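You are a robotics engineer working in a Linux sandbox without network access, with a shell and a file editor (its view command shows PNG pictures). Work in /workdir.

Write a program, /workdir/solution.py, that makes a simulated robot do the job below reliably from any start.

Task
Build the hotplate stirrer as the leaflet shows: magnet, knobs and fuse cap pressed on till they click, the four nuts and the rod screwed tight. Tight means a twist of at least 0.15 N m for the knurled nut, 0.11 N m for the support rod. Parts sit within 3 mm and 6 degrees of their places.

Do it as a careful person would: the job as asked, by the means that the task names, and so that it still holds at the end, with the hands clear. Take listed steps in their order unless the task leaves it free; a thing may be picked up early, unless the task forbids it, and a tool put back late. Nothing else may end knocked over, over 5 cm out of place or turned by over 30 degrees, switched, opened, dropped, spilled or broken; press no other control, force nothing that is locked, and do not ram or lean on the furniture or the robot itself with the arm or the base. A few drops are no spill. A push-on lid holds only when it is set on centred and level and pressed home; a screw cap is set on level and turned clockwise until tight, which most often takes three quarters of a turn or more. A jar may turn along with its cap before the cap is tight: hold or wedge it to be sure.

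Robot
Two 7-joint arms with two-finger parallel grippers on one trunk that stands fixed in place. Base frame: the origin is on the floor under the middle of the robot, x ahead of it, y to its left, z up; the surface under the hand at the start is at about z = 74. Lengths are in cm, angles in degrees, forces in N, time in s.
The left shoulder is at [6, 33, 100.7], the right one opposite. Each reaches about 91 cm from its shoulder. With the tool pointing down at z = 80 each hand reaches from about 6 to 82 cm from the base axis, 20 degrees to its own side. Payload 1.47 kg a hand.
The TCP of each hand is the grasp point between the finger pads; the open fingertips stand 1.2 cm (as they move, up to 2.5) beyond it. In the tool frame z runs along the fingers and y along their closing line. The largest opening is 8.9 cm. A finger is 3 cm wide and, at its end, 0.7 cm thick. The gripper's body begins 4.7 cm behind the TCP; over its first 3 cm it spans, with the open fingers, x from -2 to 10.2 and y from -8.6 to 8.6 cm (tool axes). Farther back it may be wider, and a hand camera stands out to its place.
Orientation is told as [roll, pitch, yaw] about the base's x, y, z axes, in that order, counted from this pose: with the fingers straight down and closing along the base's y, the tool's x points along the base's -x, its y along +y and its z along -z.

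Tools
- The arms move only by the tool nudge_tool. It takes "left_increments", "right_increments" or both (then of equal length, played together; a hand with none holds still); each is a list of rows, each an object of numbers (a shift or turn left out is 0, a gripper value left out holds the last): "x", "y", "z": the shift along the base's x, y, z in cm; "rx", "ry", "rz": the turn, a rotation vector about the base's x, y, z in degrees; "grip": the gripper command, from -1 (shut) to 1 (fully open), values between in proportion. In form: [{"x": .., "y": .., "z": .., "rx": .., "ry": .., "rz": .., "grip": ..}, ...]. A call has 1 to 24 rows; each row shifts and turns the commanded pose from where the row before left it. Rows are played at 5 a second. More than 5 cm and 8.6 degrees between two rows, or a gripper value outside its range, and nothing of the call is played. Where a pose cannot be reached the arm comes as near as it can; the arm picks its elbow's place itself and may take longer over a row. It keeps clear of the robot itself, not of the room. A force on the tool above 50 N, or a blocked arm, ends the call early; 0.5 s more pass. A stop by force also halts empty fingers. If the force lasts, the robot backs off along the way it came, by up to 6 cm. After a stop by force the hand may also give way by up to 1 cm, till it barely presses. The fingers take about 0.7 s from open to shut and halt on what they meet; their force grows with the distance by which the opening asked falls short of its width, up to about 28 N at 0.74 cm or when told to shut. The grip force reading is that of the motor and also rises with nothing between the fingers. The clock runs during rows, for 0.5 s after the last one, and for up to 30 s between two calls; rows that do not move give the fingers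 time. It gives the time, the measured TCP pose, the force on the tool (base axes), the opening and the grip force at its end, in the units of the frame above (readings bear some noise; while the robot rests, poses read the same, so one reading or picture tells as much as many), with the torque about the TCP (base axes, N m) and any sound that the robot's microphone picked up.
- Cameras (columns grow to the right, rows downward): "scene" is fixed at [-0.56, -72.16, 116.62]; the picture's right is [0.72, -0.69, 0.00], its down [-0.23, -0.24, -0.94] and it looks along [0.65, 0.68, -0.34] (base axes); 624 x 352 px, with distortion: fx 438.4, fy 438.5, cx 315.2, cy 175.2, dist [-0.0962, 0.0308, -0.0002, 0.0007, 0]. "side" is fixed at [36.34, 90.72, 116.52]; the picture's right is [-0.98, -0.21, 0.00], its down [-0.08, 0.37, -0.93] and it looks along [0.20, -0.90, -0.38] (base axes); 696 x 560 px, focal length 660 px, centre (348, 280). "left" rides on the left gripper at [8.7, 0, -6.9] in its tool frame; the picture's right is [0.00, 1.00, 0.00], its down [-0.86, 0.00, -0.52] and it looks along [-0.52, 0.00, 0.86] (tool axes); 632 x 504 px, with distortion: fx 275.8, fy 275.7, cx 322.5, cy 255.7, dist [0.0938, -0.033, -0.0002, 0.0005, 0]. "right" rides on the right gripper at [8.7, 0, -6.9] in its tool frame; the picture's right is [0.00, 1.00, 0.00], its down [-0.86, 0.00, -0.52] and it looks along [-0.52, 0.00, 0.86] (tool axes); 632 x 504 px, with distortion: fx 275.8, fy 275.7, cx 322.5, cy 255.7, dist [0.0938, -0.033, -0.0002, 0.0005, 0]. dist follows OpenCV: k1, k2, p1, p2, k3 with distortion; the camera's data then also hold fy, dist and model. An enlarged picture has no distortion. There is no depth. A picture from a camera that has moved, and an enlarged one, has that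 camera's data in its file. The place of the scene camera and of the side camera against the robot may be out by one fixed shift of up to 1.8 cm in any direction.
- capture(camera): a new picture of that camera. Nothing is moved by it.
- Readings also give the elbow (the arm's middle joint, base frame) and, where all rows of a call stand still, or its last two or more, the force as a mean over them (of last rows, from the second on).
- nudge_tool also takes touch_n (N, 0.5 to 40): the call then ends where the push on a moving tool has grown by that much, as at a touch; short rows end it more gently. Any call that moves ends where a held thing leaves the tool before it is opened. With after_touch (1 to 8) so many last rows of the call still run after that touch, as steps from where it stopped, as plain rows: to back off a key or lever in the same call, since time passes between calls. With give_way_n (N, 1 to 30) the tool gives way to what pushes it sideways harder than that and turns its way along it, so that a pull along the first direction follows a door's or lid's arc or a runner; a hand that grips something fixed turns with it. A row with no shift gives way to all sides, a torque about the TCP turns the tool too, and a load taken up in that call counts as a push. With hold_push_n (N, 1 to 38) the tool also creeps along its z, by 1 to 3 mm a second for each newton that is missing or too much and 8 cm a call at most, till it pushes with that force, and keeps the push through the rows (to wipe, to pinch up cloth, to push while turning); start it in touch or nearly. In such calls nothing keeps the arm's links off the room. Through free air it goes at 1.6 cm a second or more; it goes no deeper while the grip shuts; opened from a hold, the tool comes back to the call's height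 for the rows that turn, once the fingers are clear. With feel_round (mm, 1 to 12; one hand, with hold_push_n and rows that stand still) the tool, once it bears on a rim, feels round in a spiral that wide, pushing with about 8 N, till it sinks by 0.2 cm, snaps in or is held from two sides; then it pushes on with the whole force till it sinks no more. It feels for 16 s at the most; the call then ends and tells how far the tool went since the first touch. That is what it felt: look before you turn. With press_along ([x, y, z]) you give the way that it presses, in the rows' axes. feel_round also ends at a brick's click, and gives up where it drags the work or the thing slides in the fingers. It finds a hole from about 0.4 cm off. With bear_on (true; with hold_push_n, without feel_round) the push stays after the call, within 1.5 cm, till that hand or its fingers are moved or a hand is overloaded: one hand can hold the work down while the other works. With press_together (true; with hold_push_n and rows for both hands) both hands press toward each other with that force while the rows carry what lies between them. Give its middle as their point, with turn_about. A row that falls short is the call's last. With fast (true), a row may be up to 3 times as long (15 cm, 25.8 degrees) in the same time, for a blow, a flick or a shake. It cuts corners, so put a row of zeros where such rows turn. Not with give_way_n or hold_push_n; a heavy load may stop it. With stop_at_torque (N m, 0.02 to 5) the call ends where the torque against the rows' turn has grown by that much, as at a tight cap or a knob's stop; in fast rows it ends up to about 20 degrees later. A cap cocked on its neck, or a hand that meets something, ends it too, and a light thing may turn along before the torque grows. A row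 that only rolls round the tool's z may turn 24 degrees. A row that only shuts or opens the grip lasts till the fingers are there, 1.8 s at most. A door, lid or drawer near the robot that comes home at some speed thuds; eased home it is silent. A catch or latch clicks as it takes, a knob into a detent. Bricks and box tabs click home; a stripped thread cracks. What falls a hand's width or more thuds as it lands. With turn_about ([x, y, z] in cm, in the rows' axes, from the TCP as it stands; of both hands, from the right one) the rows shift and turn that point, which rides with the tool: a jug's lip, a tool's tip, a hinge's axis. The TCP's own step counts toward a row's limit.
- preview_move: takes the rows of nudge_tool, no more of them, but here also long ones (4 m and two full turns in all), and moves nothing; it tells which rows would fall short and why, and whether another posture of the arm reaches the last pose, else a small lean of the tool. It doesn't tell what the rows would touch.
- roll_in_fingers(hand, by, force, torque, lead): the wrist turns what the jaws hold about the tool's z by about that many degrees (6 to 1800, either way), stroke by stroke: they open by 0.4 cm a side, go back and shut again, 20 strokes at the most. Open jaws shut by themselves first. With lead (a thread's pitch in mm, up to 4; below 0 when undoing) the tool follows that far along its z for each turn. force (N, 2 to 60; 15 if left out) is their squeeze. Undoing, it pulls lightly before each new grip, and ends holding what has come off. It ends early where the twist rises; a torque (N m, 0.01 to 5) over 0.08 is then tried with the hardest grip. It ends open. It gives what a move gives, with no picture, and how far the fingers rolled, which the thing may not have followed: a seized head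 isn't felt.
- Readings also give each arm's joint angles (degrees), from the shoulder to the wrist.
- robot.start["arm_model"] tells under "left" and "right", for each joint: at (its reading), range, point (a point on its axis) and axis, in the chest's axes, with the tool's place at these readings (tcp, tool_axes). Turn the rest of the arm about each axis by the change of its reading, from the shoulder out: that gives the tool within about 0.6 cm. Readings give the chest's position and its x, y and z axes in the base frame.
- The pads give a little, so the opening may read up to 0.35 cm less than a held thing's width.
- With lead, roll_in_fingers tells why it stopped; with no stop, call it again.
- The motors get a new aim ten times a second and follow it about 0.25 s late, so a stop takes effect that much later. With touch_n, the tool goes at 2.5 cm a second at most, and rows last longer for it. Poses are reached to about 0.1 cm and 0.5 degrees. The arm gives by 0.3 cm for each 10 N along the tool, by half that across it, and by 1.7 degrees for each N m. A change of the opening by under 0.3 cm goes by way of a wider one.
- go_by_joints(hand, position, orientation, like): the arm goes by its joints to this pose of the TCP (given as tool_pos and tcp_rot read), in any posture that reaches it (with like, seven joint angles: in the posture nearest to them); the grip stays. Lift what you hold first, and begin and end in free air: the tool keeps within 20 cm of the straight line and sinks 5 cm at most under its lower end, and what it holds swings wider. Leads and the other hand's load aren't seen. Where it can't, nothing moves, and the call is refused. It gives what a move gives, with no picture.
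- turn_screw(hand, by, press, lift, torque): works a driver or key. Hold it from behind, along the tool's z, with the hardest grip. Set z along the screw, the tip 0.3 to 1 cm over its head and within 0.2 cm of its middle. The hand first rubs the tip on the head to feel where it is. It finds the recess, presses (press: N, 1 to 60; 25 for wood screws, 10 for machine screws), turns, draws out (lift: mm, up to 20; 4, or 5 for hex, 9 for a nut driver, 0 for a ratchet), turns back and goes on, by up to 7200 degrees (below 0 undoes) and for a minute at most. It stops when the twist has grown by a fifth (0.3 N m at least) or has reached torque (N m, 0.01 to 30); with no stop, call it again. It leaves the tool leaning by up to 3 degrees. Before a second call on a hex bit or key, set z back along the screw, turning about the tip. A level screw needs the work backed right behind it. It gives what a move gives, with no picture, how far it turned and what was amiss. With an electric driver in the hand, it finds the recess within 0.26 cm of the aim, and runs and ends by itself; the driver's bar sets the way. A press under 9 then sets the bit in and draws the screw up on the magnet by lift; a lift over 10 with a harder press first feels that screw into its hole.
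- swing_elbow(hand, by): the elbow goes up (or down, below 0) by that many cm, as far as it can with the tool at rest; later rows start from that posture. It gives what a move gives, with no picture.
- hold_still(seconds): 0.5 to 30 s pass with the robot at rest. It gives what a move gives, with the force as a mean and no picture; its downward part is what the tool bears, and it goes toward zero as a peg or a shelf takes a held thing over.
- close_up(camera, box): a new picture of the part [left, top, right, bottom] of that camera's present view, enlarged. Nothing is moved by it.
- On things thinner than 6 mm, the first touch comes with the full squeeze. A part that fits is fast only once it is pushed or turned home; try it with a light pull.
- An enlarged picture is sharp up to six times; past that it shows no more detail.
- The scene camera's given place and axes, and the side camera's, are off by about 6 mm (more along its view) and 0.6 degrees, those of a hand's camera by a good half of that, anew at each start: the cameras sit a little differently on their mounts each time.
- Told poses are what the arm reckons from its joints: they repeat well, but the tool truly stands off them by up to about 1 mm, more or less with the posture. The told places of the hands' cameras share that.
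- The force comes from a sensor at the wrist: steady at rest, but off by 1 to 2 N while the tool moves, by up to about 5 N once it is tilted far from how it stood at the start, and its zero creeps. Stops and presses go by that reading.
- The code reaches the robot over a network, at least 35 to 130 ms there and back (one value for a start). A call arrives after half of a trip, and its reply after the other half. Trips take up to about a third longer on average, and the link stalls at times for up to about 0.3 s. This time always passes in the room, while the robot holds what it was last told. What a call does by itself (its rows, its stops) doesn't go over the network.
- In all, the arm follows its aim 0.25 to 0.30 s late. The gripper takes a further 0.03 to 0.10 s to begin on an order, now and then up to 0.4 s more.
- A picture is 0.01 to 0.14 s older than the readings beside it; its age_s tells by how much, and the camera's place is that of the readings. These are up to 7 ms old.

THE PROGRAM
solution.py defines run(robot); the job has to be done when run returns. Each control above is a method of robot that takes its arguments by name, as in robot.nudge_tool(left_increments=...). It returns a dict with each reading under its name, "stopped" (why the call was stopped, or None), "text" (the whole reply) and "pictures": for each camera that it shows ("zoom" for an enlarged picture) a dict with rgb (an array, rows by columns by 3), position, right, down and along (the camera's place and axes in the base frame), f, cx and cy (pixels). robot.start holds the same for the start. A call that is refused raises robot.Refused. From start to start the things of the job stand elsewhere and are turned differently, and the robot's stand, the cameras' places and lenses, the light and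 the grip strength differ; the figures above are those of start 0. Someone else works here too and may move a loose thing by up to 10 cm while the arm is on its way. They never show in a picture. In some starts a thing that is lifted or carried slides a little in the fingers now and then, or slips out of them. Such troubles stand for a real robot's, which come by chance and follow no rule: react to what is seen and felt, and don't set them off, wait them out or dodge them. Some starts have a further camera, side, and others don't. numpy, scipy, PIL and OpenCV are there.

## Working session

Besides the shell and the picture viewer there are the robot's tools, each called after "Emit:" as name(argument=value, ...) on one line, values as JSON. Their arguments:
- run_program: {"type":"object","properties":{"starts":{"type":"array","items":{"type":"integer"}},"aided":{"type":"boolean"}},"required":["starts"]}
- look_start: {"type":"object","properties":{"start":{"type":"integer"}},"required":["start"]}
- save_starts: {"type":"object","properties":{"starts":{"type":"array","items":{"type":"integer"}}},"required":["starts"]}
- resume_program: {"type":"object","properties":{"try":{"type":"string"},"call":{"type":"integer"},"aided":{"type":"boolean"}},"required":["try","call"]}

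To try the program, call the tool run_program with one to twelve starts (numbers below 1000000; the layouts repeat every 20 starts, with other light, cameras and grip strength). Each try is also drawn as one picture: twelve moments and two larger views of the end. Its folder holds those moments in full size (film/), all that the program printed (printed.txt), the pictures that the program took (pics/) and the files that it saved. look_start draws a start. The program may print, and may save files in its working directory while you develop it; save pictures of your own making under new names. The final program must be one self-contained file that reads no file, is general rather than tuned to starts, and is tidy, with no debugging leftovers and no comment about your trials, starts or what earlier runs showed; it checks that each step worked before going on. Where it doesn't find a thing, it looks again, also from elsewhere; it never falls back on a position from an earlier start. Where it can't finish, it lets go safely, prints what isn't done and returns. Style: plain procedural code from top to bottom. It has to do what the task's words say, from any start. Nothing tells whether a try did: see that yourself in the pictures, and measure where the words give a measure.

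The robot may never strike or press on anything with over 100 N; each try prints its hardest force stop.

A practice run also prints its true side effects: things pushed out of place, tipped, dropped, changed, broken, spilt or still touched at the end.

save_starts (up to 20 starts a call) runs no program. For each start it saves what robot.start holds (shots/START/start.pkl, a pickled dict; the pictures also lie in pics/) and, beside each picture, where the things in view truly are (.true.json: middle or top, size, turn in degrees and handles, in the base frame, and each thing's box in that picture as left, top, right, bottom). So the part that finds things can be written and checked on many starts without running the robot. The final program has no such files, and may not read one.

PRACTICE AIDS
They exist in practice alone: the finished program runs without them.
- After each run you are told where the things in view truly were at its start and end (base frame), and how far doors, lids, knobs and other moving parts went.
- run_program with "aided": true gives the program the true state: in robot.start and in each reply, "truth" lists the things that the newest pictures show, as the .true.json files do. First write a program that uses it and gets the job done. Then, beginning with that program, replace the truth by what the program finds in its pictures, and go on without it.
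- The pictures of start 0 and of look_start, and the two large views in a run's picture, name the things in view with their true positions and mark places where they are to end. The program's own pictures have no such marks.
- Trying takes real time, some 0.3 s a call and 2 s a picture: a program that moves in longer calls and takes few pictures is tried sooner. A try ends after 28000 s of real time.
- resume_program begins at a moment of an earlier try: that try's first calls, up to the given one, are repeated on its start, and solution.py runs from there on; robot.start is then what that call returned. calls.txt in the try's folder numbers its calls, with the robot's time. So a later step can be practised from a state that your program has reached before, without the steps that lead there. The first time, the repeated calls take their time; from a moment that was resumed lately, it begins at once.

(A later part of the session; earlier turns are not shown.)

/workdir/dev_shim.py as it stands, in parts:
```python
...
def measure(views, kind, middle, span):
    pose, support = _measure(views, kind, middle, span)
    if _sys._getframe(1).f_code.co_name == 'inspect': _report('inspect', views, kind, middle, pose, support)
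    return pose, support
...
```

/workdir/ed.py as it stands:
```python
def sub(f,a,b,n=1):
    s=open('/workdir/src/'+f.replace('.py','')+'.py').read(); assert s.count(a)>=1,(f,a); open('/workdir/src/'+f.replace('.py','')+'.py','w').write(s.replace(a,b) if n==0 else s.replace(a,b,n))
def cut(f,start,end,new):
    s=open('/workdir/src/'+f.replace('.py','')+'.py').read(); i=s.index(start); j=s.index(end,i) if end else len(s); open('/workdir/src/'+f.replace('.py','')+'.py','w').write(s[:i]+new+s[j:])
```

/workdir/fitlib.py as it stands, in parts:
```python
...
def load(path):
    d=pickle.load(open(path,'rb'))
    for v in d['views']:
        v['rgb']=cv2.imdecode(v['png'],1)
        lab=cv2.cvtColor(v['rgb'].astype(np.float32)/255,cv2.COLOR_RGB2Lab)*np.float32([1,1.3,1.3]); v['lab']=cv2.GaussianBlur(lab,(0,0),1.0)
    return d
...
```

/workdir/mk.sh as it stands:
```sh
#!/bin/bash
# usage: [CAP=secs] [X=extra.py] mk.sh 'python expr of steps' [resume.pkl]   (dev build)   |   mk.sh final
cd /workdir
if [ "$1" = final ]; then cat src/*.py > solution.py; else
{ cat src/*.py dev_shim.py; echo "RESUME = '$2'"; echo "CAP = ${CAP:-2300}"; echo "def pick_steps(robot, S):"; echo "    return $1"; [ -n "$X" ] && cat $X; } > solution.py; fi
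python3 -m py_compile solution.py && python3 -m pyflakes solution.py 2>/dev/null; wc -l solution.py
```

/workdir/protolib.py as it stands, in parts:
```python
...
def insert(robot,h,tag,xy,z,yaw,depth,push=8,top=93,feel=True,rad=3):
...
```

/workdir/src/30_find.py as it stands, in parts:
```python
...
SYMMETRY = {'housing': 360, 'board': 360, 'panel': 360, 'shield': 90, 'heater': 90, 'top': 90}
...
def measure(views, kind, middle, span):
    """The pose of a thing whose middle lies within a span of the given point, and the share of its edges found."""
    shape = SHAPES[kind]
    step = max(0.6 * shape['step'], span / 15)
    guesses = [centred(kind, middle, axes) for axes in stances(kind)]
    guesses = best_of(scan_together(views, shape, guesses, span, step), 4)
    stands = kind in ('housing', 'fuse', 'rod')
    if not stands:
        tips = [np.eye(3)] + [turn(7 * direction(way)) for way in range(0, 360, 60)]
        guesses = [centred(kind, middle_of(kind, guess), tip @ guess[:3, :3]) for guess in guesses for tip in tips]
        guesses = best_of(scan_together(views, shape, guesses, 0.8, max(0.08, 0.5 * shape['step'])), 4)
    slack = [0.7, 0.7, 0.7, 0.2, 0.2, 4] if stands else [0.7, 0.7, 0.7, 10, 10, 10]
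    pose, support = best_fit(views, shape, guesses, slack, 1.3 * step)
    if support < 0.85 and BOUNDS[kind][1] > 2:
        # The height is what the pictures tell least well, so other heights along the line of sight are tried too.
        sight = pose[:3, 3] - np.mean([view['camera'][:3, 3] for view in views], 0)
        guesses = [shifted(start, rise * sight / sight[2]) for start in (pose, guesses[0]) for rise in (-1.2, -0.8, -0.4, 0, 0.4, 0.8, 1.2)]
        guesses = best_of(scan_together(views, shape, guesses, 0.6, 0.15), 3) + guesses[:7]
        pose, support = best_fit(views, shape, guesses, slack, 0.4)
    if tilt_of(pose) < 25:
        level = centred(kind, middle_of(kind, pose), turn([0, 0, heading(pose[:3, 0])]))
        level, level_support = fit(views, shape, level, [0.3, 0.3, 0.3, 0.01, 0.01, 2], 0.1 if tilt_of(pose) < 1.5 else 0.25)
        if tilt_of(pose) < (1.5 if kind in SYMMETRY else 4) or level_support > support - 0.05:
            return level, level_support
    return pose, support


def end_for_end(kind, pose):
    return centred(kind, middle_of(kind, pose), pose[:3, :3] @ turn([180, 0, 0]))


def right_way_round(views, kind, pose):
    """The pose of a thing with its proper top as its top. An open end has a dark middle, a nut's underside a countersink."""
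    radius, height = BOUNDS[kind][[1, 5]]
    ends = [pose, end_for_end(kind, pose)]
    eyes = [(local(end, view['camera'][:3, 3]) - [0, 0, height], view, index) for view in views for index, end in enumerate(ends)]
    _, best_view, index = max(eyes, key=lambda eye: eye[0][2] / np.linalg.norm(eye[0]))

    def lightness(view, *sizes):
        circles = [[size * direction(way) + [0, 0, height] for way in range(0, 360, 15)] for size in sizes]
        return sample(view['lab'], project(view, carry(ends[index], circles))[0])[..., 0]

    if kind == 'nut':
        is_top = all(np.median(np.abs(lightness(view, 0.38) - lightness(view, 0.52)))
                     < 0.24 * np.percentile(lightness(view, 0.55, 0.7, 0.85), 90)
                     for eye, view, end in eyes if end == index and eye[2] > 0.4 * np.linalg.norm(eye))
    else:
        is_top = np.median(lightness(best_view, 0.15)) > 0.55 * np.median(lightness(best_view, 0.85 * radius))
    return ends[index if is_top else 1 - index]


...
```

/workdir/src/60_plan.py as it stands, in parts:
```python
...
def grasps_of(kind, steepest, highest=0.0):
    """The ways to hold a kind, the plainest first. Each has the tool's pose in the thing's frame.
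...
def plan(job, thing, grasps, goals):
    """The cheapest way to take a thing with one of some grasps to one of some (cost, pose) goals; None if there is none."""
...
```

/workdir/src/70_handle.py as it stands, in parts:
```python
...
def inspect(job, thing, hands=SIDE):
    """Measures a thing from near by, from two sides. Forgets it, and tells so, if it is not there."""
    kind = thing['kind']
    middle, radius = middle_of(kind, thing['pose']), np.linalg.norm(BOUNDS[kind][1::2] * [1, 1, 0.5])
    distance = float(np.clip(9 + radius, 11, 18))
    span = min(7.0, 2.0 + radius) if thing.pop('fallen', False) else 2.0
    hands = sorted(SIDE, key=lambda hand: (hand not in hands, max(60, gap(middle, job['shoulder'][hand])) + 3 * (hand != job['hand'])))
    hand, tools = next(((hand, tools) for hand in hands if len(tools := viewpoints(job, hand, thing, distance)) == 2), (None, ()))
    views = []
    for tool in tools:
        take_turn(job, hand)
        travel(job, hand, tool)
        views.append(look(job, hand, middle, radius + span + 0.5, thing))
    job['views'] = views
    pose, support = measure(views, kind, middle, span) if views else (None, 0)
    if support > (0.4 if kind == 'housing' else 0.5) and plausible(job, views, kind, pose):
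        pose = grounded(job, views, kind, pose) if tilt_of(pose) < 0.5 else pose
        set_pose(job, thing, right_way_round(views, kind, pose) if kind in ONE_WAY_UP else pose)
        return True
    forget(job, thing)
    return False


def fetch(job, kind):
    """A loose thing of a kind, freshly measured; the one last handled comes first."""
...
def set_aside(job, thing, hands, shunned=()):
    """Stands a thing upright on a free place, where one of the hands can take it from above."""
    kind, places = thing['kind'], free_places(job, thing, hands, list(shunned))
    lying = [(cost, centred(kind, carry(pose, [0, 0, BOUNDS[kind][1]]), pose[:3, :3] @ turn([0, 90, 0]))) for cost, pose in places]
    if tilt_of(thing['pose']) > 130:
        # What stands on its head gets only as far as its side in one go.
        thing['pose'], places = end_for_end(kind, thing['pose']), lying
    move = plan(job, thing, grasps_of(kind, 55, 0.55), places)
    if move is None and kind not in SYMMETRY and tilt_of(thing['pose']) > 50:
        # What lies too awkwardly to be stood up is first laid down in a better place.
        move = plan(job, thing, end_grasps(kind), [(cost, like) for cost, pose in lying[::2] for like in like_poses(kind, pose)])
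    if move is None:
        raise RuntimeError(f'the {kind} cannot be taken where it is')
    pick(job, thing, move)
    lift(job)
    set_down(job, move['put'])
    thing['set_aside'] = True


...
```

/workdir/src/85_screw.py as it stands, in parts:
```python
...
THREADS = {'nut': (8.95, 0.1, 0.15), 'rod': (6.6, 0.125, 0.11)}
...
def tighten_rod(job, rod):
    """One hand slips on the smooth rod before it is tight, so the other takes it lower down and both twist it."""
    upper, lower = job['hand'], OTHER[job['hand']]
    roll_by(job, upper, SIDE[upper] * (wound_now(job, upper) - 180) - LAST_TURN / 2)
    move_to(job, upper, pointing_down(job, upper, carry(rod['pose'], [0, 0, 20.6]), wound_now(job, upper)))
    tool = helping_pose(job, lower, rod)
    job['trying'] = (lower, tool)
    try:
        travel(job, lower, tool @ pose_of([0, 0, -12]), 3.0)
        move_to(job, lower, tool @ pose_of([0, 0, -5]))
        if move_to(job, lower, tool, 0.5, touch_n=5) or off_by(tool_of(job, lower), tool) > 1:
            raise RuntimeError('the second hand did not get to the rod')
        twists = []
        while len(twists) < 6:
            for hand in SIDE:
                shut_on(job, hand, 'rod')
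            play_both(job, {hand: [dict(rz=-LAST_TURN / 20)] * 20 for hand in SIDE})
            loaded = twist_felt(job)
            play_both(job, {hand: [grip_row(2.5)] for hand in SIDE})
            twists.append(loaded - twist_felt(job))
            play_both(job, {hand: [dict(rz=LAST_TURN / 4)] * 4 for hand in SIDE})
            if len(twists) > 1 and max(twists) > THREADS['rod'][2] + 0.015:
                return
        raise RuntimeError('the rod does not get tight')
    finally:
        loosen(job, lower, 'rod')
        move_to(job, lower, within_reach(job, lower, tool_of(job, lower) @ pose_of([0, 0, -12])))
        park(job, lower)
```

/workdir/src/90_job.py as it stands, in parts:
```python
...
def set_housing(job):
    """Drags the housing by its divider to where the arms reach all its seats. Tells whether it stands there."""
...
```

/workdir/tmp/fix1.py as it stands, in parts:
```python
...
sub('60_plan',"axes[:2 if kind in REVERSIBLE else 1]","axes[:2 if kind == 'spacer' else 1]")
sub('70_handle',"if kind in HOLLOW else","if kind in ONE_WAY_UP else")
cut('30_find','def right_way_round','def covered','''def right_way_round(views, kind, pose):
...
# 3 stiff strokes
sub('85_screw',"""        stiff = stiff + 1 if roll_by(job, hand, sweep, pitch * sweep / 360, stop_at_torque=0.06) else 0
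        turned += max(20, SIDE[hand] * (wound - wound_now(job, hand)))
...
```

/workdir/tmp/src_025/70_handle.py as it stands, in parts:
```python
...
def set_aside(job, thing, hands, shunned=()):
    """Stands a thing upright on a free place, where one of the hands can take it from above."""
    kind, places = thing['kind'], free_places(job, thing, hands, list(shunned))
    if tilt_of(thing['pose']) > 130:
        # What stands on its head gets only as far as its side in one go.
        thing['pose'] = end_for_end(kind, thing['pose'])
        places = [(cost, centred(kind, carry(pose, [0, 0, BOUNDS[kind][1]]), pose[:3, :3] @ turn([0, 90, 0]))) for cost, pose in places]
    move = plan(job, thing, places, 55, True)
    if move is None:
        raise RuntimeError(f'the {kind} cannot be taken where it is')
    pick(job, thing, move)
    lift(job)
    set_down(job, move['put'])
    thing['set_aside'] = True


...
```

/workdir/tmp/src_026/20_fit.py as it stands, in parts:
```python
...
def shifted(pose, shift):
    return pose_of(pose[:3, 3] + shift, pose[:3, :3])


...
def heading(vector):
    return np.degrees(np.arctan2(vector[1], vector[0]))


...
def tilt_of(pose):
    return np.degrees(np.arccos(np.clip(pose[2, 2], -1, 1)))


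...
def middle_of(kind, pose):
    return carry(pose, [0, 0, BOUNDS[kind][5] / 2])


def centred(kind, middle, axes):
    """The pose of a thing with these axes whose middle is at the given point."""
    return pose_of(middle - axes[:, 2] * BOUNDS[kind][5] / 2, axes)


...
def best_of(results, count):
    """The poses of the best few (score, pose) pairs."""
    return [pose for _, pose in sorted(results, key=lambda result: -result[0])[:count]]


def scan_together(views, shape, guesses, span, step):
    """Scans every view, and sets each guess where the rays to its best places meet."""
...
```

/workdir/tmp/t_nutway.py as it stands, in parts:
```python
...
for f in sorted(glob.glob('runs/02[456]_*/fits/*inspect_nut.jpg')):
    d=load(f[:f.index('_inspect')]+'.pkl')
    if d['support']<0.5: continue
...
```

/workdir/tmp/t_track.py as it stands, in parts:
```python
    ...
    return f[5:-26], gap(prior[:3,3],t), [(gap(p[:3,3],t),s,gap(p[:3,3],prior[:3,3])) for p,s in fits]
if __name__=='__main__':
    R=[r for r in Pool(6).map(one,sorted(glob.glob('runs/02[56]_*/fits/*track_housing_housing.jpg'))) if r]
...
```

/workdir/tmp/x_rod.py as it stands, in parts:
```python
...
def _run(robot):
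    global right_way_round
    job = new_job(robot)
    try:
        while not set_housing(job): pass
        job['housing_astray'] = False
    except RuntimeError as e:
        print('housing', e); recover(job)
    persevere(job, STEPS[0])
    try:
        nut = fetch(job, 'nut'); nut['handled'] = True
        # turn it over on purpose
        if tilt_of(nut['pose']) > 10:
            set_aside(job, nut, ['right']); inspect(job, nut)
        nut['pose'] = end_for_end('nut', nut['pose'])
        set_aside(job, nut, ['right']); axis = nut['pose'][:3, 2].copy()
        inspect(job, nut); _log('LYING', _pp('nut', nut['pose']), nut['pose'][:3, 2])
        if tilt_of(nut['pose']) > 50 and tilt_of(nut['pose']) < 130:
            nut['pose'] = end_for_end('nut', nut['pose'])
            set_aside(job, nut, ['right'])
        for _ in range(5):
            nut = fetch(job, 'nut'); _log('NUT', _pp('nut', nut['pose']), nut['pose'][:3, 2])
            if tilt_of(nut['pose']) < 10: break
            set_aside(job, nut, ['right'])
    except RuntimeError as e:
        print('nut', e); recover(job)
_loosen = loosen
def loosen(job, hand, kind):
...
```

```bash
cd /workdir; python3 - <<'E'
import json,glob
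for i in range(20):
    f=sorted(glob.glob(f'shots/{i}/pics/*scene.true.json')+glob.glob(f'shots/{i}/*scene.true.json'))
    if not f: print(i,'none'); continue
    d=json.load(open(f[0])); d=d if isinstance(d,list) else d.get('things',d)
    print(i,[(t['centre'],t['yaw']) for t in d if t['name']=='hotplate housing'])
E
ls shots; ls -d runs/*_start1[135]3 runs/*_start13 runs/*_start173 2>/dev/null; grep -h "housing" runs/024_start133/trace.txt | head -5 | cut -c1-220;  grep -v "   \." runs/027_start113/trace.txt | head -20 | cut -c1-420
```

```text
0 [([55.9, 2.0, 78.7], -90.0)]
1 [([62.9, 8.1, 78.7], -94.0)]
2 [([58.5, 1.6, 78.7], -92.0)]
3 [([51.4, 13.4, 78.7], -89.0)]
4 [([46.0, -3.0, 78.7], -90.0)]
5 [([57.4, 2.3, 78.7], -84.0)]
6 [([61.1, 7.3, 78.7], -92.0)]
7 [([67.1, -7.4, 78.7], -89.0)]
8 [([57.8, 2.6, 78.7], -84.0)]
9 [([56.2, 2.6, 78.7], -87.0)]
10 [([54.7, -8.1, 78.7], -89.0)]
11 [([53.2, 8.0, 78.7], -87.0)]
12 [([46.3, -1.6, 78.7], -89.0)]
13 [([62.2, -2.3, 78.7], 94.0)]
14 [([53.6, -2.7, 78.7], -90.0)]
15 [([61.9, 2.8, 78.7], -92.0)]
16 [([60.5, 3.7, 78.7], -88.0)]
17 [([58.1, -6.8, 78.7], -93.0)]
18 [([61.0, 2.1, 78.7], -85.0)]
19 [([59.0, 2.3, 78.7], -95.0)]
0
1
10
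11
12
13
14
15
16
17
18
19
2
20
3
4
40
5
6
60
7
8
9
runs/008_start13
runs/017_start113
runs/018_start113
runs/021_start113
runs/024_start133
runs/027_start113
[0 0 1] set_housing
[16 23 119] survey plates mat(65,26) parts mat(65,-31) tray(93,52) tray(93,-58) leaflet(90,-9) housing(62,-2) top(74,18) shield(55,34) heater(72,35) rod(60,13) fuse(61,21) board(67,-39) panel(77,-39) magnet(61,-22) motor
[20 53 164] inspect #1 housing [62.17 -2.34 78.67] yaw -176.2 tilt 0.0 support 0.78 moved [-0.    0.04  0.02] TRUE [62.2, -2.3, 78.7] -176 T0
[20 53 168] housing_place [-6.  -1.5] cpu 0.8
[20 53 172] pick housing
[0 0 0] set_housing
[1 4 4] ease right
[18 28 100] survey plates mat(64,26) parts mat(65,-31) tray(92,52) tray(92,-58) leaflet(90,-8) housing(63,-2) top(73,18) shield(55,34) heater(72,35) rod(59,13) fuse(61,21) board(67,-39) panel(76,-38) magnet(60,-22) motor(82,3) red knob(74,-19) blue knob(51,-36) nut(55,-21) nut(48,-22) nut(72,-25) nut(57,-45) cap(64,14) spacer(81,-22) spacer(61,-14) spacer(54,-41) spacer(92,-35) calibrated {'left': np.float32(0.976377
[22 60 134] inspect #1 housing [62.26 -2.2  79.33] yaw 4.0 tilt 0.0 support 0.32 moved [-0.86  0.04  0.87] 
[22 60 134] forget housing
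[40 102 197] survey plates mat(64,26) parts mat(65,-31) tray(92,52) tray(92,-58) leaflet(90,-8) top(73,18) shield(55,34) heater(72,35) rod(59,13) fuse(61,21) board(67,-39) panel(76,-38) magnet(60,-22) motor(82,3) red knob(74,-19) blue knob(51,-36) nut(55,-21) nut(48,-22) nut(72,-25) nut(57,-45) cap(64,14) spacer(81,-22) spacer(61,-14) spacer(54,-41) spacer(92,-35) housing(60,-2) calibrated {'left': np.float32(0.97637
[44 111 211] inspect #2 housing [57.87 -2.38 78.65] yaw 3.9 tilt 0.0 support 0.46 moved [-1.71 -0.09 -0.03] 
[44 111 212] housing_place [-3.   2.5] cpu 0.6
[44 111 214] plan right cost 0.0 lean 0 drop 0.00 take [52.73 -2.76 79.81] w119 put [49.73 -0.26 79.81] w123 cpu 0.1
[44 111 214] pick housing
[46 120 223] TROUBLE in set_housing RuntimeError('the fingers met something at the housing')
[46 120 223] recover
[46 120 223] let_go
[48 122 226] set_housing
[52 126 236] inspect #3 housing [57.87 -2.46 77.89] yaw 4.1 tilt 0.0 support 0.42 moved [-0.04 -0.05 -0.76] 
[52 126 237] housing_place [-3.   2.5] cpu 0.5
[52 126 238] plan left cost 0.5 lean 0 drop 0.00 take [52.69 -2.83 79.04] w132 put [49.69 -0.33 79.04] w131 cpu 0.0
[52 126 238] pick housing
[57 145 256] TROUBLE in set_housing RuntimeError('the fingers met something at the housing')
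[57 145 256] recover
```

View /workdir/runs/027_start113/film.png

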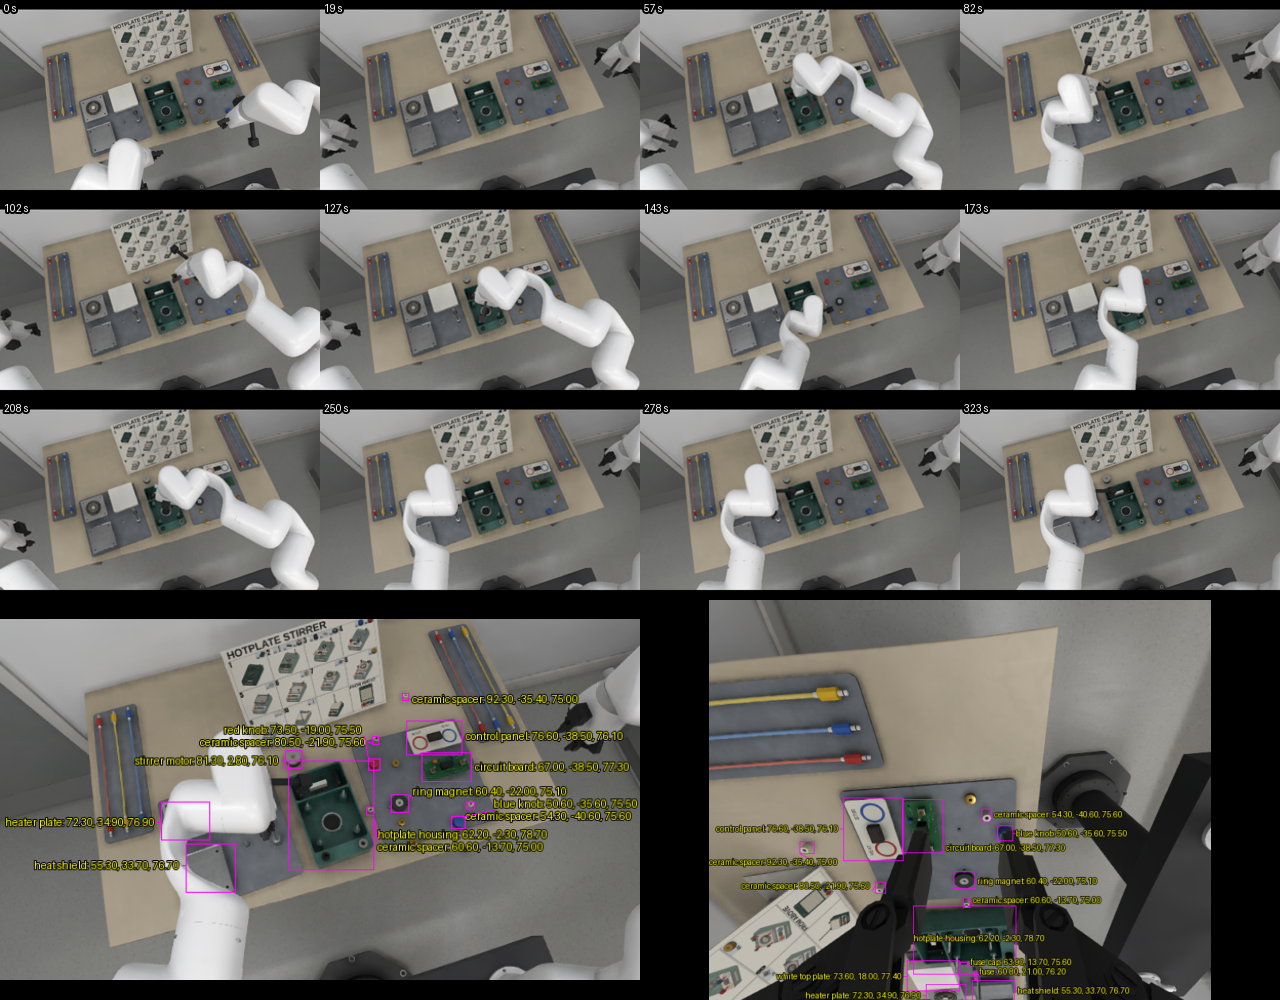

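```bash
cd /workdir && grep -n -A7 "^def stances" tmp/src_024/30_find.py tmp/src_025/30_find.py | cut -c1-200; grep -v "   \." runs/024_start133/trace.txt | grep -E "DONE|TROUBLE|housing_place|plate_way|helping" | cut -c1-200; grep -E "SLIP|BOTH" runs/027_*/trace.txt | cut -c10-140
```

```text
tmp/src_024/30_find.py:146:def stances(kind):
tmp/src_024/30_find.py-147-    """The ways in which a loose thing may be turned."""
tmp/src_024/30_find.py-148-    if kind in SYMMETRY:
tmp/src_024/30_find.py-149-        return [turn([0, 0, yaw]) for yaw in range(0, SYMMETRY[kind], 4)]
tmp/src_024/30_find.py-150-    steepest = 0 if kind in ('fuse', 'rod') else 36 if kind in ('motor', 'magnet') else 90
tmp/src_024/30_find.py-151-    return [turn([0, 0, way]) @ turn([0, tilt, 0]) for tilt in range(0, steepest + 1, 18)
tmp/src_024/30_find.py-152-            for way in np.linspace(0, 360, max(1, int(20 * np.sin(np.radians(tilt)))), endpoint=False)]
tmp/src_024/30_find.py-153-
--
tmp/src_025/30_find.py:146:def stances(kind):
tmp/src_025/30_find.py-147-    """The ways in which a loose thing may be turned."""
tmp/src_025/30_find.py-148-    if kind in SYMMETRY:
tmp/src_025/30_find.py-149-        return [turn([0, 0, yaw]) for yaw in (range(-60, 61, 4) if kind == 'housing' else range(0, SYMMETRY[kind], 4))]
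tmp/src_025/30_find.py-150-    steepest = 0 if kind in ('fuse', 'rod') else 36 if kind in ('motor', 'magnet') else 90
tmp/src_025/30_find.py-151-    return [turn([0, 0, way]) @ turn([0, tilt, 0]) for tilt in range(0, steepest + 1, 18)
tmp/src_025/30_find.py-152-            for way in np.linspace(0, 360, max(1, int(20 * np.sin(np.radians(tilt)))), endpoint=False)]
tmp/src_025/30_find.py-153-
[20 53 168] housing_place [-6.  -1.5] cpu 0.8
[34 77 220] housing_place [0. 0.] cpu 0.1
[66 126 300] DONE fuse
[94 186 427] DONE board
[115 227 510] DONE motor
[168 316 694] DONE cap
[196 360 796] DONE panel
[221 392 888] DONE magnet
[246 426 980] DONE red knob
[267 458 1060] DONE blue knob
[295 511 1199] DONE shield
[316 550 1285] DONE spacer
[340 590 1371] DONE spacer
[365 628 1464] DONE spacer
[426 740 1699] DONE spacer
[454 785 1824] DONE heater
[515 900 2191] DONE nut
[580 1007 2521] DONE nut
[637 1111 2845] DONE nut
[702 1221 3186] DONE nut
[707 1232 3205] plate_way left [0.   7.92 3.81] z[ 0.   -0.17 -0.98] x[ 1. -0.  0.] right [-1.58 -8.85  2.96] z[ 0.29  0.35 -0.89] x[0.82 0.4  0.42] cpu 2.4
[728 1274 3291] DONE top
[789 1390 3675] helping_pose [44.76 -9.54 88.38] z[-0.16  0.93 -0.34] x[ 0.06 -0.34 -0.94] cpu 0.5
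[808 1426 3777] DONE rod
start107/trace.txt:[183 403 612] SLIP left lower 0.06 False turned -20.9 rest 0.100  vs shut -0.040
start107/trace.txt:[187 408 618] SLIP left lower 0.075 True turned -0.9 rest -0.070  vs shut -0.040
start107/trace.txt:[191 415 628] SLIP left lower 0.09 False turned -21.0 rest 0.090  vs shut -0.030
start107/trace.txt:[195 423 639] SLIP left lower 0.105 False turned -20.7 rest 0.080  vs shut -0.060
start107/trace.txt:[199 431 651] SLIP left lower 0.12 False turned -21.0 rest 0.040  vs shut -0.120
start107/trace.txt:[203 439 662] SLIP right upper 0.06 True turned -14.8 rest 0.050  vs shut 0.060
start107/trace.txt:[207 446 673] SLIP right upper 0.075 True turned -16.2 rest 0.060  vs shut 0.040
start107/trace.txt:[211 455 685] SLIP right upper 0.09 True turned -18.4 rest -0.010  vs shut -0.010
start107/trace.txt:[215 464 699] SLIP right upper 0.105 False turned -20.7 rest 0.090  vs shut 0.070
start107/trace.txt:[219 472 713] SLIP right upper 0.12 False turned -21.1 rest 0.070  vs shut 0.050
start107/trace.txt:[225 484 734] BOTH 1.5 rest 0.140 later 0.080
start107/trace.txt:[231 495 751] BOTH 1.5 rest 0.090 later 0.030
start107/trace.txt:[237 505 765] BOTH 6 rest 0.130 later 0.110
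start107/trace.txt:[243 514 781] BOTH 6 rest 0.130 later 0.050
start107/trace.txt:[249 528 804] BOTH 0.5 rest 0.050 later -0.080
start107/trace.txt:[255 540 825] BOTH 0.5 rest -0.020 later -0.070
start161/trace.txt:[158 338 555] SLIP left upper 0.06 True turned -0.5 rest -0.060  vs shut -0.060
start161/trace.txt:[162 342 560] SLIP left upper 0.075 True turned -0.5 rest -0.050  vs shut -0.060
start161/trace.txt:[166 347 566] SLIP left upper 0.09 True turned -2.8 rest -0.080  vs shut -0.080
start161/trace.txt:[170 355 580] SLIP left upper 0.105 False turned -20.7 rest 0.090  vs shut 0.100
start161/trace.txt:[174 363 594] SLIP left upper 0.12 False turned -21.1 rest 0.090  vs shut 0.080
start161/trace.txt:[178 368 600] SLIP right lower 0.06 True turned -0.3 rest -0.100  vs shut -0.100
start161/trace.txt:[182 372 606] SLIP right lower 0.075 True turned -0.5 rest -0.120  vs shut -0.150
start161/trace.txt:[186 376 612] SLIP right lower 0.09 True turned -0.6 rest 0.020  vs shut -0.070
start161/trace.txt:[190 380 617] SLIP right lower 0.105 True turned -1.6 rest -0.100  vs shut -0.120
start161/trace.txt:[194 384 623] SLIP right lower 0.12 True turned -0.8 rest -0.100  vs shut -0.060
start161/trace.txt:[200 395 644] BOTH 1.5 rest 0.230 later 0.080
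start161/trace.txt:[206 406 663] BOTH 1.5 rest 0.180 later 0.040
start161/trace.txt:[212 416 678] BOTH 6 rest 0.220 later 0.090
start161/trace.txt:[218 425 692] BOTH 6 rest 0.140 later 0.060
start161/trace.txt:[224 438 714] BOTH 0.5 rest 0.030 later -0.060
start161/trace.txt:[230 452 736] BOTH 0.5 rest 0.120 later 0.070
start164/trace.txt:[110 242 394] SLIP left upper 0.06 True turned -0.3 rest -0.050  vs shut -0.060
start164/trace.txt:[114 246 399] SLIP left upper 0.075 True turned -0.5 rest -0.050  vs shut -0.030
start164/trace.txt:[118 254 411] SLIP left upper 0.09 False turned -20.5 rest 0.050  vs shut 0.050
start164/trace.txt:[122 261 423] SLIP left upper 0.105 False turned -20.9 rest 0.040  vs shut 0.050
start164/trace.txt:[126 269 434] SLIP left upper 0.12 False turned -21.0 rest 0.070  vs shut 0.060
start164/trace.txt:[130 274 441] SLIP right lower 0.06 True turned -0.6 rest -0.040  vs shut -0.130
start164/trace.txt:[134 281 452] SLIP right lower 0.075 False turned -20.7 rest 0.120  vs shut 0.090
start164/trace.txt:[138 285 458] SLIP right lower 0.09 True turned -0.9 rest -0.090  vs shut -0.090
start164/trace.txt:[142 289 464] SLIP right lower 0.105 True turned -2.4 rest -0.080  vs shut -0.050
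start164/trace.txt:[146 296 475] SLIP right lower 0.12 False turned -20.8 rest 0.080  vs shut 0.090
start164/trace.txt:[152 309 496] BOTH 1.5 rest -0.020 later 0.040
start164/trace.txt:[158 320 516] BOTH 1.5 rest 0.220 later 0.080
start164/trace.txt:[164 328 530] BOTH 6 rest 0.130 later 0.110
start164/trace.txt:[170 337 546] BOTH 6 rest 0.120 later 0.130
start164/trace.txt:[176 350 568] BOTH 0.5 rest 0.050 later -0.060
start164/trace.txt:[182 362 589] BOTH 0.5 rest 0.080 later -0.010
start165/trace.txt:[152 337 551] SLIP left upper 0.06 True turned -0.8 rest -0.060  vs shut -0.080
start165/trace.txt:[156 344 564] SLIP left upper 0.075 True turned -16.3 rest -0.040  vs shut -0.060
start165/trace.txt:[160 352 577] SLIP left upper 0.09 True turned -19.8 rest 0.000  vs shut -0.030
start165/trace.txt:[164 361 590] SLIP left upper 0.105 False turned -20.6 rest 0.090  vs shut 0.060
start165/trace.txt:[168 369 604] SLIP left upper 0.12 False turned -20.6 rest 0.090  vs shut 0.080
start165/trace.txt:[172 377 616] SLIP right lower 0.06 False turned -20.6 rest 0.140  vs shut 0.200
start165/trace.txt:[176 384 627] SLIP right lower 0.075 False turned -20.6 rest 0.120  vs shut 0.140
start165/trace.txt:[180 391 637] SLIP right lower 0.09 False turned -20.7 rest 0.110  vs shut 0.200
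start165/trace.txt:[184 398 647] SLIP right lower 0.105 False turned -20.7 rest 0.130  vs shut 0.150
start165/trace.txt:[188 405 658] SLIP right lower 0.12 False turned -20.9 rest 0.050  vs shut 0.180
start165/trace.txt:[194 417 677] BOTH 1.5 rest 0.130 later 0.070
start165/trace.txt:[200 428 696] BOTH 1.5 rest 0.200 later 0.170
start165/trace.txt:[206 437 710] BOTH 6 rest 0.110 later -0.020
start165/trace.txt:[212 448 726] BOTH 6 rest 0.100 later 0.090
start165/trace.txt:[218 461 748] BOTH 0.5 rest 0.100 later 0.020
start165/trace.txt:[224 474 769] BOTH 0.5 rest 0.100 later -0.040
start179/trace.txt:[135 298 491] SLIP left upper 0.06 True turned -1.9 rest -0.090  vs shut -0.110
start179/trace.txt:[139 304 500] SLIP left upper 0.075 True turned -11.7 rest -0.080  vs shut -0.080
start179/trace.txt:[143 311 511] SLIP left upper 0.09 True turned -15.7 rest 0.010  vs shut 0.000
start179/trace.txt:[147 318 522] SLIP left upper 0.105 True turned -16.8 rest -0.030  vs shut -0.030
start179/trace.txt:[151 328 536] SLIP left upper 0.12 False turned -20.7 rest 0.090  vs shut 0.090
start179/trace.txt:[155 332 544] SLIP right lower 0.06 True turned -1.1 rest -0.080  vs shut -0.150
start179/trace.txt:[159 336 550] SLIP right lower 0.075 True turned -2.7 rest -0.030  vs shut -0.110
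start179/trace.txt:[163 340 556] SLIP right lower 0.09 True turned -1.4 rest -0.070  vs shut -0.070
start179/trace.txt:[167 346 564] SLIP right lower 0.105 True turned -7.1 rest -0.040  vs shut -0.110
start179/trace.txt:[171 351 574] SLIP right lower 0.12 True turned -7.4 rest 0.070  vs shut 0.030
start179/trace.txt:[177 362 594] BOTH 1.5 rest 0.090 later 0.010
start179/trace.txt:[183 373 615] BOTH 1.5 rest 0.130 later 0.050
start179/trace.txt:[189 381 629] BOTH 6 rest 0.120 later 0.020
start179/trace.txt:[195 391 645] BOTH 6 rest 0.070 later 0.030
start179/trace.txt:[201 403 666] BOTH 0.5 rest 0.210 later 0.080
start179/trace.txt:[207 416 690] BOTH 0.5 rest 0.200 later 0.090
```

```bash
cd /workdir && python3 - <<'E'
from ed import *
sub('30_find',"(range(-60, 61, 4) if kind == 'housing' else range(0, SYMMETRY[kind], 4))","range(0, SYMMETRY[kind], 4)")
sub('30_find',"""    guesses = best_of(scan_together(views, shape, guesses, span, step), 4)
    stands = kind in ('housing', 'fuse', 'rod')
""","""    results = scan_together(views, shape, guesses, span, step)
    guesses = best_of(results, 4)
    stands = kind in ('housing', 'fuse', 'rod')
    if kind == 'housing':
        guesses += best_of([result for result in results if result[1][:3, 0] @ guesses[0][:3, 0] < 0], 2)
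""")
sub('30_find',"def right_way_round(views, kind, pose):","def right_way_round(views, kind, pose, expected):")
cut('30_find',"    if kind == 'nut':\n        is_top","    return ends[index if is_top","""    if kind != 'nut':
        is_top = np.median(lightness(best_view, 0.15)) > 0.55 * np.median(lightness(best_view, 0.85 * radius))
    elif tilt_of(ends[index]) > 50:
        is_top = ends[index][:3, 2] @ expected[:3, 2] > 0
    else:
        is_top = all(np.median(np.abs(lightness(view, 0.38) - lightness(view, 0.52)))
                     < 0.24 * np.percentile(lightness(view, 0.55, 0.7, 0.85), 90) for view in views)
""")
sub('70_handle',"right_way_round(views, kind, pose) if","right_way_round(views, kind, pose, thing['pose']) if")
sub('70_handle',"""        thing['pose'], places = end_for_end(kind, thing['pose']), lying
    move = plan(job, thing, grasps_of(kind, 55, 0.55), places)
""","""        thing['pose'] = end_for_end(kind, thing['pose'])
        places = [(cost + 2 * drop, shifted(pose, [0, 0, drop])) for cost, pose in lying for drop in (0, 0.6, 1.2)]
    move = plan(job, thing, grasps_of(kind, 55, 1.2 if kind == 'nut' else 0.55), places)
""")
E
sed -n '/^def set_aside/,/^def check_hold/p' src/70_handle.py
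cat > tmp/t_house.py <<'E'
import sys,time; sys.path.insert(0,'/workdir')
from fitlib import *
from multiprocessing import Pool
def one(f):
    d=load(f[:f.index('_inspect')]+'.pkl')
    mid=d['truth']['centre'] if d['truth'] else d['guess']
    t0=time.time(); p,s=measure(d['views'],'housing',np.array(mid)+[.6,-.5,0],2.0)
    return '%s yaw %.1f sup %.2f (was %.1f %.2f) err %s %.1fs'%(f[5:-20],heading(p[:3,0]),s,heading(d['pose'][:3,0]),d['support'],middle_of('housing',p)-mid,time.time()-t0)
if __name__=='__main__':
    fs=sorted(glob.glob('runs/02[4567]_*/fits/001_inspect_housing.jpg')+glob.glob('runs/02[47]_start1[13]3/fits/00[2-6]_inspect_housing.jpg'))
    for r in Pool(2).imap(one,fs): print(r)
E
python3 tmp/t_house.py
```

```text
def set_aside(job, thing, hands, shunned=()):
    """Stands a thing upright on a free place, where one of the hands can take it from above."""
    kind, places = thing['kind'], free_places(job, thing, hands, list(shunned))
    lying = [(cost, centred(kind, carry(pose, [0, 0, BOUNDS[kind][1]]), pose[:3, :3] @ turn([0, 90, 0]))) for cost, pose in places]
    if tilt_of(thing['pose']) > 130:
        # What stands on its head gets only as far as its side in one go.
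        thing['pose'] = end_for_end(kind, thing['pose'])
        places = [(cost + 2 * drop, shifted(pose, [0, 0, drop])) for cost, pose in lying for drop in (0, 0.6, 1.2)]
    move = plan(job, thing, grasps_of(kind, 55, 1.2 if kind == 'nut' else 0.55), places)
    if move is None and kind not in SYMMETRY and tilt_of(thing['pose']) > 50:
        # What lies too awkwardly to be stood up is first laid down in a better place.
        move = plan(job, thing, end_grasps(kind), [(cost, like) for cost, pose in lying[::2] for like in like_poses(kind, pose)])
    if move is None:
        raise RuntimeError(f'the {kind} cannot be taken where it is')
    pick(job, thing, move)
    lift(job)
    set_down(job, move['put'])
    thing['set_aside'] = True


def check_hold(job):
024_start120/fits/001 yaw -0.2 sup 0.59 (was -0.2 0.59) err [ 0.03 -0.02 -0.05] 5.0s
024_start121/fits/001 yaw -3.9 sup 0.73 (was -3.9 0.73) err [ 0.09 -0.09  0.01] 4.9s
024_start122/fits/001 yaw -1.6 sup 0.69 (was -1.6 0.66) err [-0.02 -0.04 -0.04] 4.7s
024_start123/fits/001 yaw 0.8 sup 0.84 (was 0.8 0.85) err [ 0.11 -0.02 -0.08] 5.1s
024_start124/fits/001 yaw 0.0 sup 0.73 (was 0.0 0.75) err [ 0.05 -0.02  0.03] 4.5s
024_start125/fits/001 yaw 6.1 sup 0.77 (was -173.7 0.49) err [ 0.02 -0.03 -0.03] 4.3s
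024_start126/fits/001 yaw -2.4 sup 0.56 (was 177.3 0.35) err [0.32 0.1  0.04] 4.9s
024_start127/fits/001 yaw 1.0 sup 0.83 (was 1.0 0.84) err [ 0.    0.05 -0.14] 4.7s
024_start128/fits/001 yaw 5.9 sup 0.80 (was 6.0 0.81) err [ 0.1  -0.2  -0.03] 4.7s
024_start129/fits/001 yaw 3.1 sup 0.82 (was 3.1 0.84) err [-0.01  0.1  -0.04] 4.6s
024_start130/fits/001 yaw 1.1 sup 0.80 (was 1.1 0.82) err [-0.05 -0.04 -0.03] 4.7s
024_start133/fits/001 yaw -176.2 sup 0.78 (was -176.2 0.78) err [-0.04 -0.05 -0.02] 4.7s
024_start133/fits/002 yaw -177.2 sup 0.76 (was -177.2 0.75) err [ 0.04 -0.06 -0.04] 4.0s
025_start140/fits/001 yaw 0.0 sup 0.71 (was 0.0 0.73) err [ 0.    0.06 -0.13] 4.8s
025_start142/fits/001 yaw -1.9 sup 0.76 (was -1.9 0.77) err [ 0.01 -0.04 -0.05] 4.3s
025_start145/fits/001 yaw 6.1 sup 0.77 (was 6.1 0.78) err [-0.07 -0.01 -0.08] 4.5s
025_start146/fits/001 yaw -2.3 sup 0.83 (was -2.3 0.85) err [ 0.05  0.02 -0.04] 4.9s
025_start147/fits/001 yaw 0.9 sup 0.76 (was 0.9 0.79) err [-0.08  0.15 -0.09] 4.9s
025_start148/fits/001 yaw 5.5 sup 0.75 (was 5.6 0.76) err [ 0.12 -0.06 -0.  ] 4.8s
025_start151/fits/001 yaw 3.1 sup 0.51 (was 3.6 0.45) err [-0.07 -0.03 -0.22] 4.8s
025_start152/fits/001 yaw 0.7 sup 0.75 (was 0.7 0.77) err [ 0.02 -0.03 -0.04] 4.9s
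025_start154/fits/001 yaw -0.6 sup 0.63 (was -0.6 0.65) err [-0.03 -0.15 -0.11] 4.9s
025_start156/fits/001 yaw 2.1 sup 0.81 (was 2.1 0.83) err [ 0.05 -0.07 -0.08] 4.7s
025_start157/fits/001 yaw -3.4 sup 0.62 (was -3.4 0.58) err [-0.06 -0.09 -0.11] 4.7s
025_start159/fits/001 yaw -5.1 sup 0.70 (was -5.1 0.72) err [ 0.03  0.1  -0.06] 5.1s
026_start161/fits/001 yaw -3.9 sup 0.83 (was -3.9 0.85) err [-0.04  0.1  -0.12] 5.0s
026_start164/fits/001 yaw -0.1 sup 0.76 (was -0.1 0.77) err [-0.06  0.01 -0.09] 5.0s
026_start165/fits/001 yaw 6.4 sup 0.56 (was 6.4 0.59) err [-0.05  0.17 -0.26] 4.8s
026_start166/fits/001 yaw -2.5 sup 0.80 (was -2.5 0.83) err [ 0.01  0.01 -0.08] 5.2s
026_start171/fits/001 yaw 3.3 sup 0.82 (was 3.3 0.83) err [ 0.02 -0.01 -0.09] 4.7s
026_start172/fits/001 yaw 0.9 sup 0.78 (was 0.9 0.79) err [-0.05  0.06 -0.12] 5.0s
026_start174/fits/001 yaw -0.3 sup 0.74 (was -0.4 0.77) err [-0.07 -0.08 -0.08] 4.8s
026_start175/fits/001 yaw -1.7 sup 0.52 (was -1.7 0.52) err [-0.05  0.09 -0.3 ] 5.0s
026_start176/fits/001 yaw 2.2 sup 0.82 (was 2.2 0.84) err [ 0.03 -0.06  0.11] 4.6s
026_start177/fits/001 yaw -3.0 sup 0.71 (was -3.0 0.73) err [-0.05  0.06 -0.05] 5.1s
026_start178/fits/001 yaw 4.9 sup 0.76 (was 5.0 0.77) err [ 0.02  0.05 -0.06] 4.7s
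026_start179/fits/001 yaw -4.7 sup 0.70 (was -4.7 0.73) err [ 0.04  0.09 -0.18] 5.4s
027_start107/fits/001 yaw 0.8 sup 0.61 (was 0.8 0.59) err [ 0.1   0.07 -0.  ] 5.1s
027_start113/fits/001 yaw -176.3 sup 0.58 (was 4.0 0.32) err [-1.03 -0.05 -0.01] 4.5s
027_start113/fits/002 yaw -176.2 sup 0.64 (was 3.9 0.46) err [ 2.52  0.13 -0.2 ] 4.4s
027_start113/fits/003 yaw 4.0 sup 0.41 (was 4.1 0.42) err [-0.02 -0.09 -0.18] 5.2s
027_start113/fits/004 yaw 3.8 sup 0.56 (was 3.9 0.57) err [-0.01 -0.06  0.78] 4.8s
027_start113/fits/005 yaw 3.8 sup 0.54 (was 3.9 0.55) err [ 0.04  0.07 -0.03] 4.7s
027_start113/fits/006 yaw 3.4 sup 0.43 (was 3.6 0.46) err [ 0.1  -0.18  0.02] 4.7s
027_start161/fits/001 yaw -3.9 sup 0.84 (was -3.9 0.85) err [-0.19 -0.01 -0.02] 5.2s
027_start164/fits/001 yaw -0.1 sup 0.73 (was -0.1 0.74) err [-0.04 -0.03  0.06] 4.6s
027_start165/fits/001 yaw 6.4 sup 0.62 (was 6.4 0.62) err [ 0.06  0.14 -0.15] 5.1s
027_start179/fits/001 yaw -4.7 sup 0.64 (was -4.7 0.66) err [ 0.26  0.07 -0.2 ] 5.5s
```

```bash
cd /workdir && python3 - <<'E'
from ed import *
sub('30_find',"""    if kind == 'housing':
        guesses += best_of(""","""    if SYMMETRY.get(kind) == 360:
        # Turned end for end, such a thing shows much the same edges, so both ways round are tried.
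        guesses += best_of(""")
sub('30_find',"""        guesses = [centred(kind, middle_of(kind, guess), tip @ guess[:3, :3]) for guess in guesses for tip in tips]
        guesses = best_of(scan_together(views, shape, guesses, 0.8, max(0.08, 0.5 * shape['step'])), 4)
""","""        tipped = [centred(kind, middle_of(kind, guess), tip @ guess[:3, :3]) for guess in guesses for tip in tips]
        guesses = best_of(scan_together(views, shape, tipped, 0.8, max(0.08, 0.5 * shape['step'])), 4) + guesses[4:]
""")
sub('85_screw',"""        while len(twists) < 6:
""","""        while len(twists) < 2 or (len(twists) < 6 and max(twists) < THREADS['rod'][2] + 0.015):
""")
sub('85_screw',"""            if len(twists) > 1 and max(twists) > THREADS['rod'][2] + 0.015:
                return
        raise RuntimeError('the rod does not get tight')
""","""        # The fingers creep once the hands rest, so the twist that is read is about half of that during the stroke.
        if max(*twists, 2 * np.mean(twists)) < THREADS['rod'][2]:
            raise RuntimeError('the rod does not get tight')
""")
s=open('tmp/x_rod.py').read()
s=s[:s.index('_loosen = loosen')]
a=s.index('    try:\n        while not set_housing'); b=s.index('    try:\n        nut = fetch')
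open('tmp/x_nut.py','w').write(s[:a]+s[b:]+"    for kind in ('board', 'panel'): fetch(job, kind)\n    for _ in range(4):\n        if set_housing(job): break\n")
E
cat tmp/x_nut.py; CAP=600 X=tmp/x_nut.py ./mk.sh 'S[19:]'
```

```text
_rwr = right_way_round
def _run(robot):
    global right_way_round
    job = new_job(robot)
    try:
        nut = fetch(job, 'nut'); nut['handled'] = True
        # turn it over on purpose
        if tilt_of(nut['pose']) > 10:
            set_aside(job, nut, ['right']); inspect(job, nut)
        nut['pose'] = end_for_end('nut', nut['pose'])
        set_aside(job, nut, ['right']); axis = nut['pose'][:3, 2].copy()
        inspect(job, nut); _log('LYING', _pp('nut', nut['pose']), nut['pose'][:3, 2])
        if tilt_of(nut['pose']) > 50 and tilt_of(nut['pose']) < 130:
            nut['pose'] = end_for_end('nut', nut['pose'])
            set_aside(job, nut, ['right'])
        for _ in range(5):
            nut = fetch(job, 'nut'); _log('NUT', _pp('nut', nut['pose']), nut['pose'][:3, 2])
            if tilt_of(nut['pose']) < 10: break
            set_aside(job, nut, ['right'])
    except RuntimeError as e:
        print('nut', e); recover(job)
    for kind in ('board', 'panel'): fetch(job, kind)
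    for _ in range(4):
        if set_housing(job): break
2079 solution.py
```

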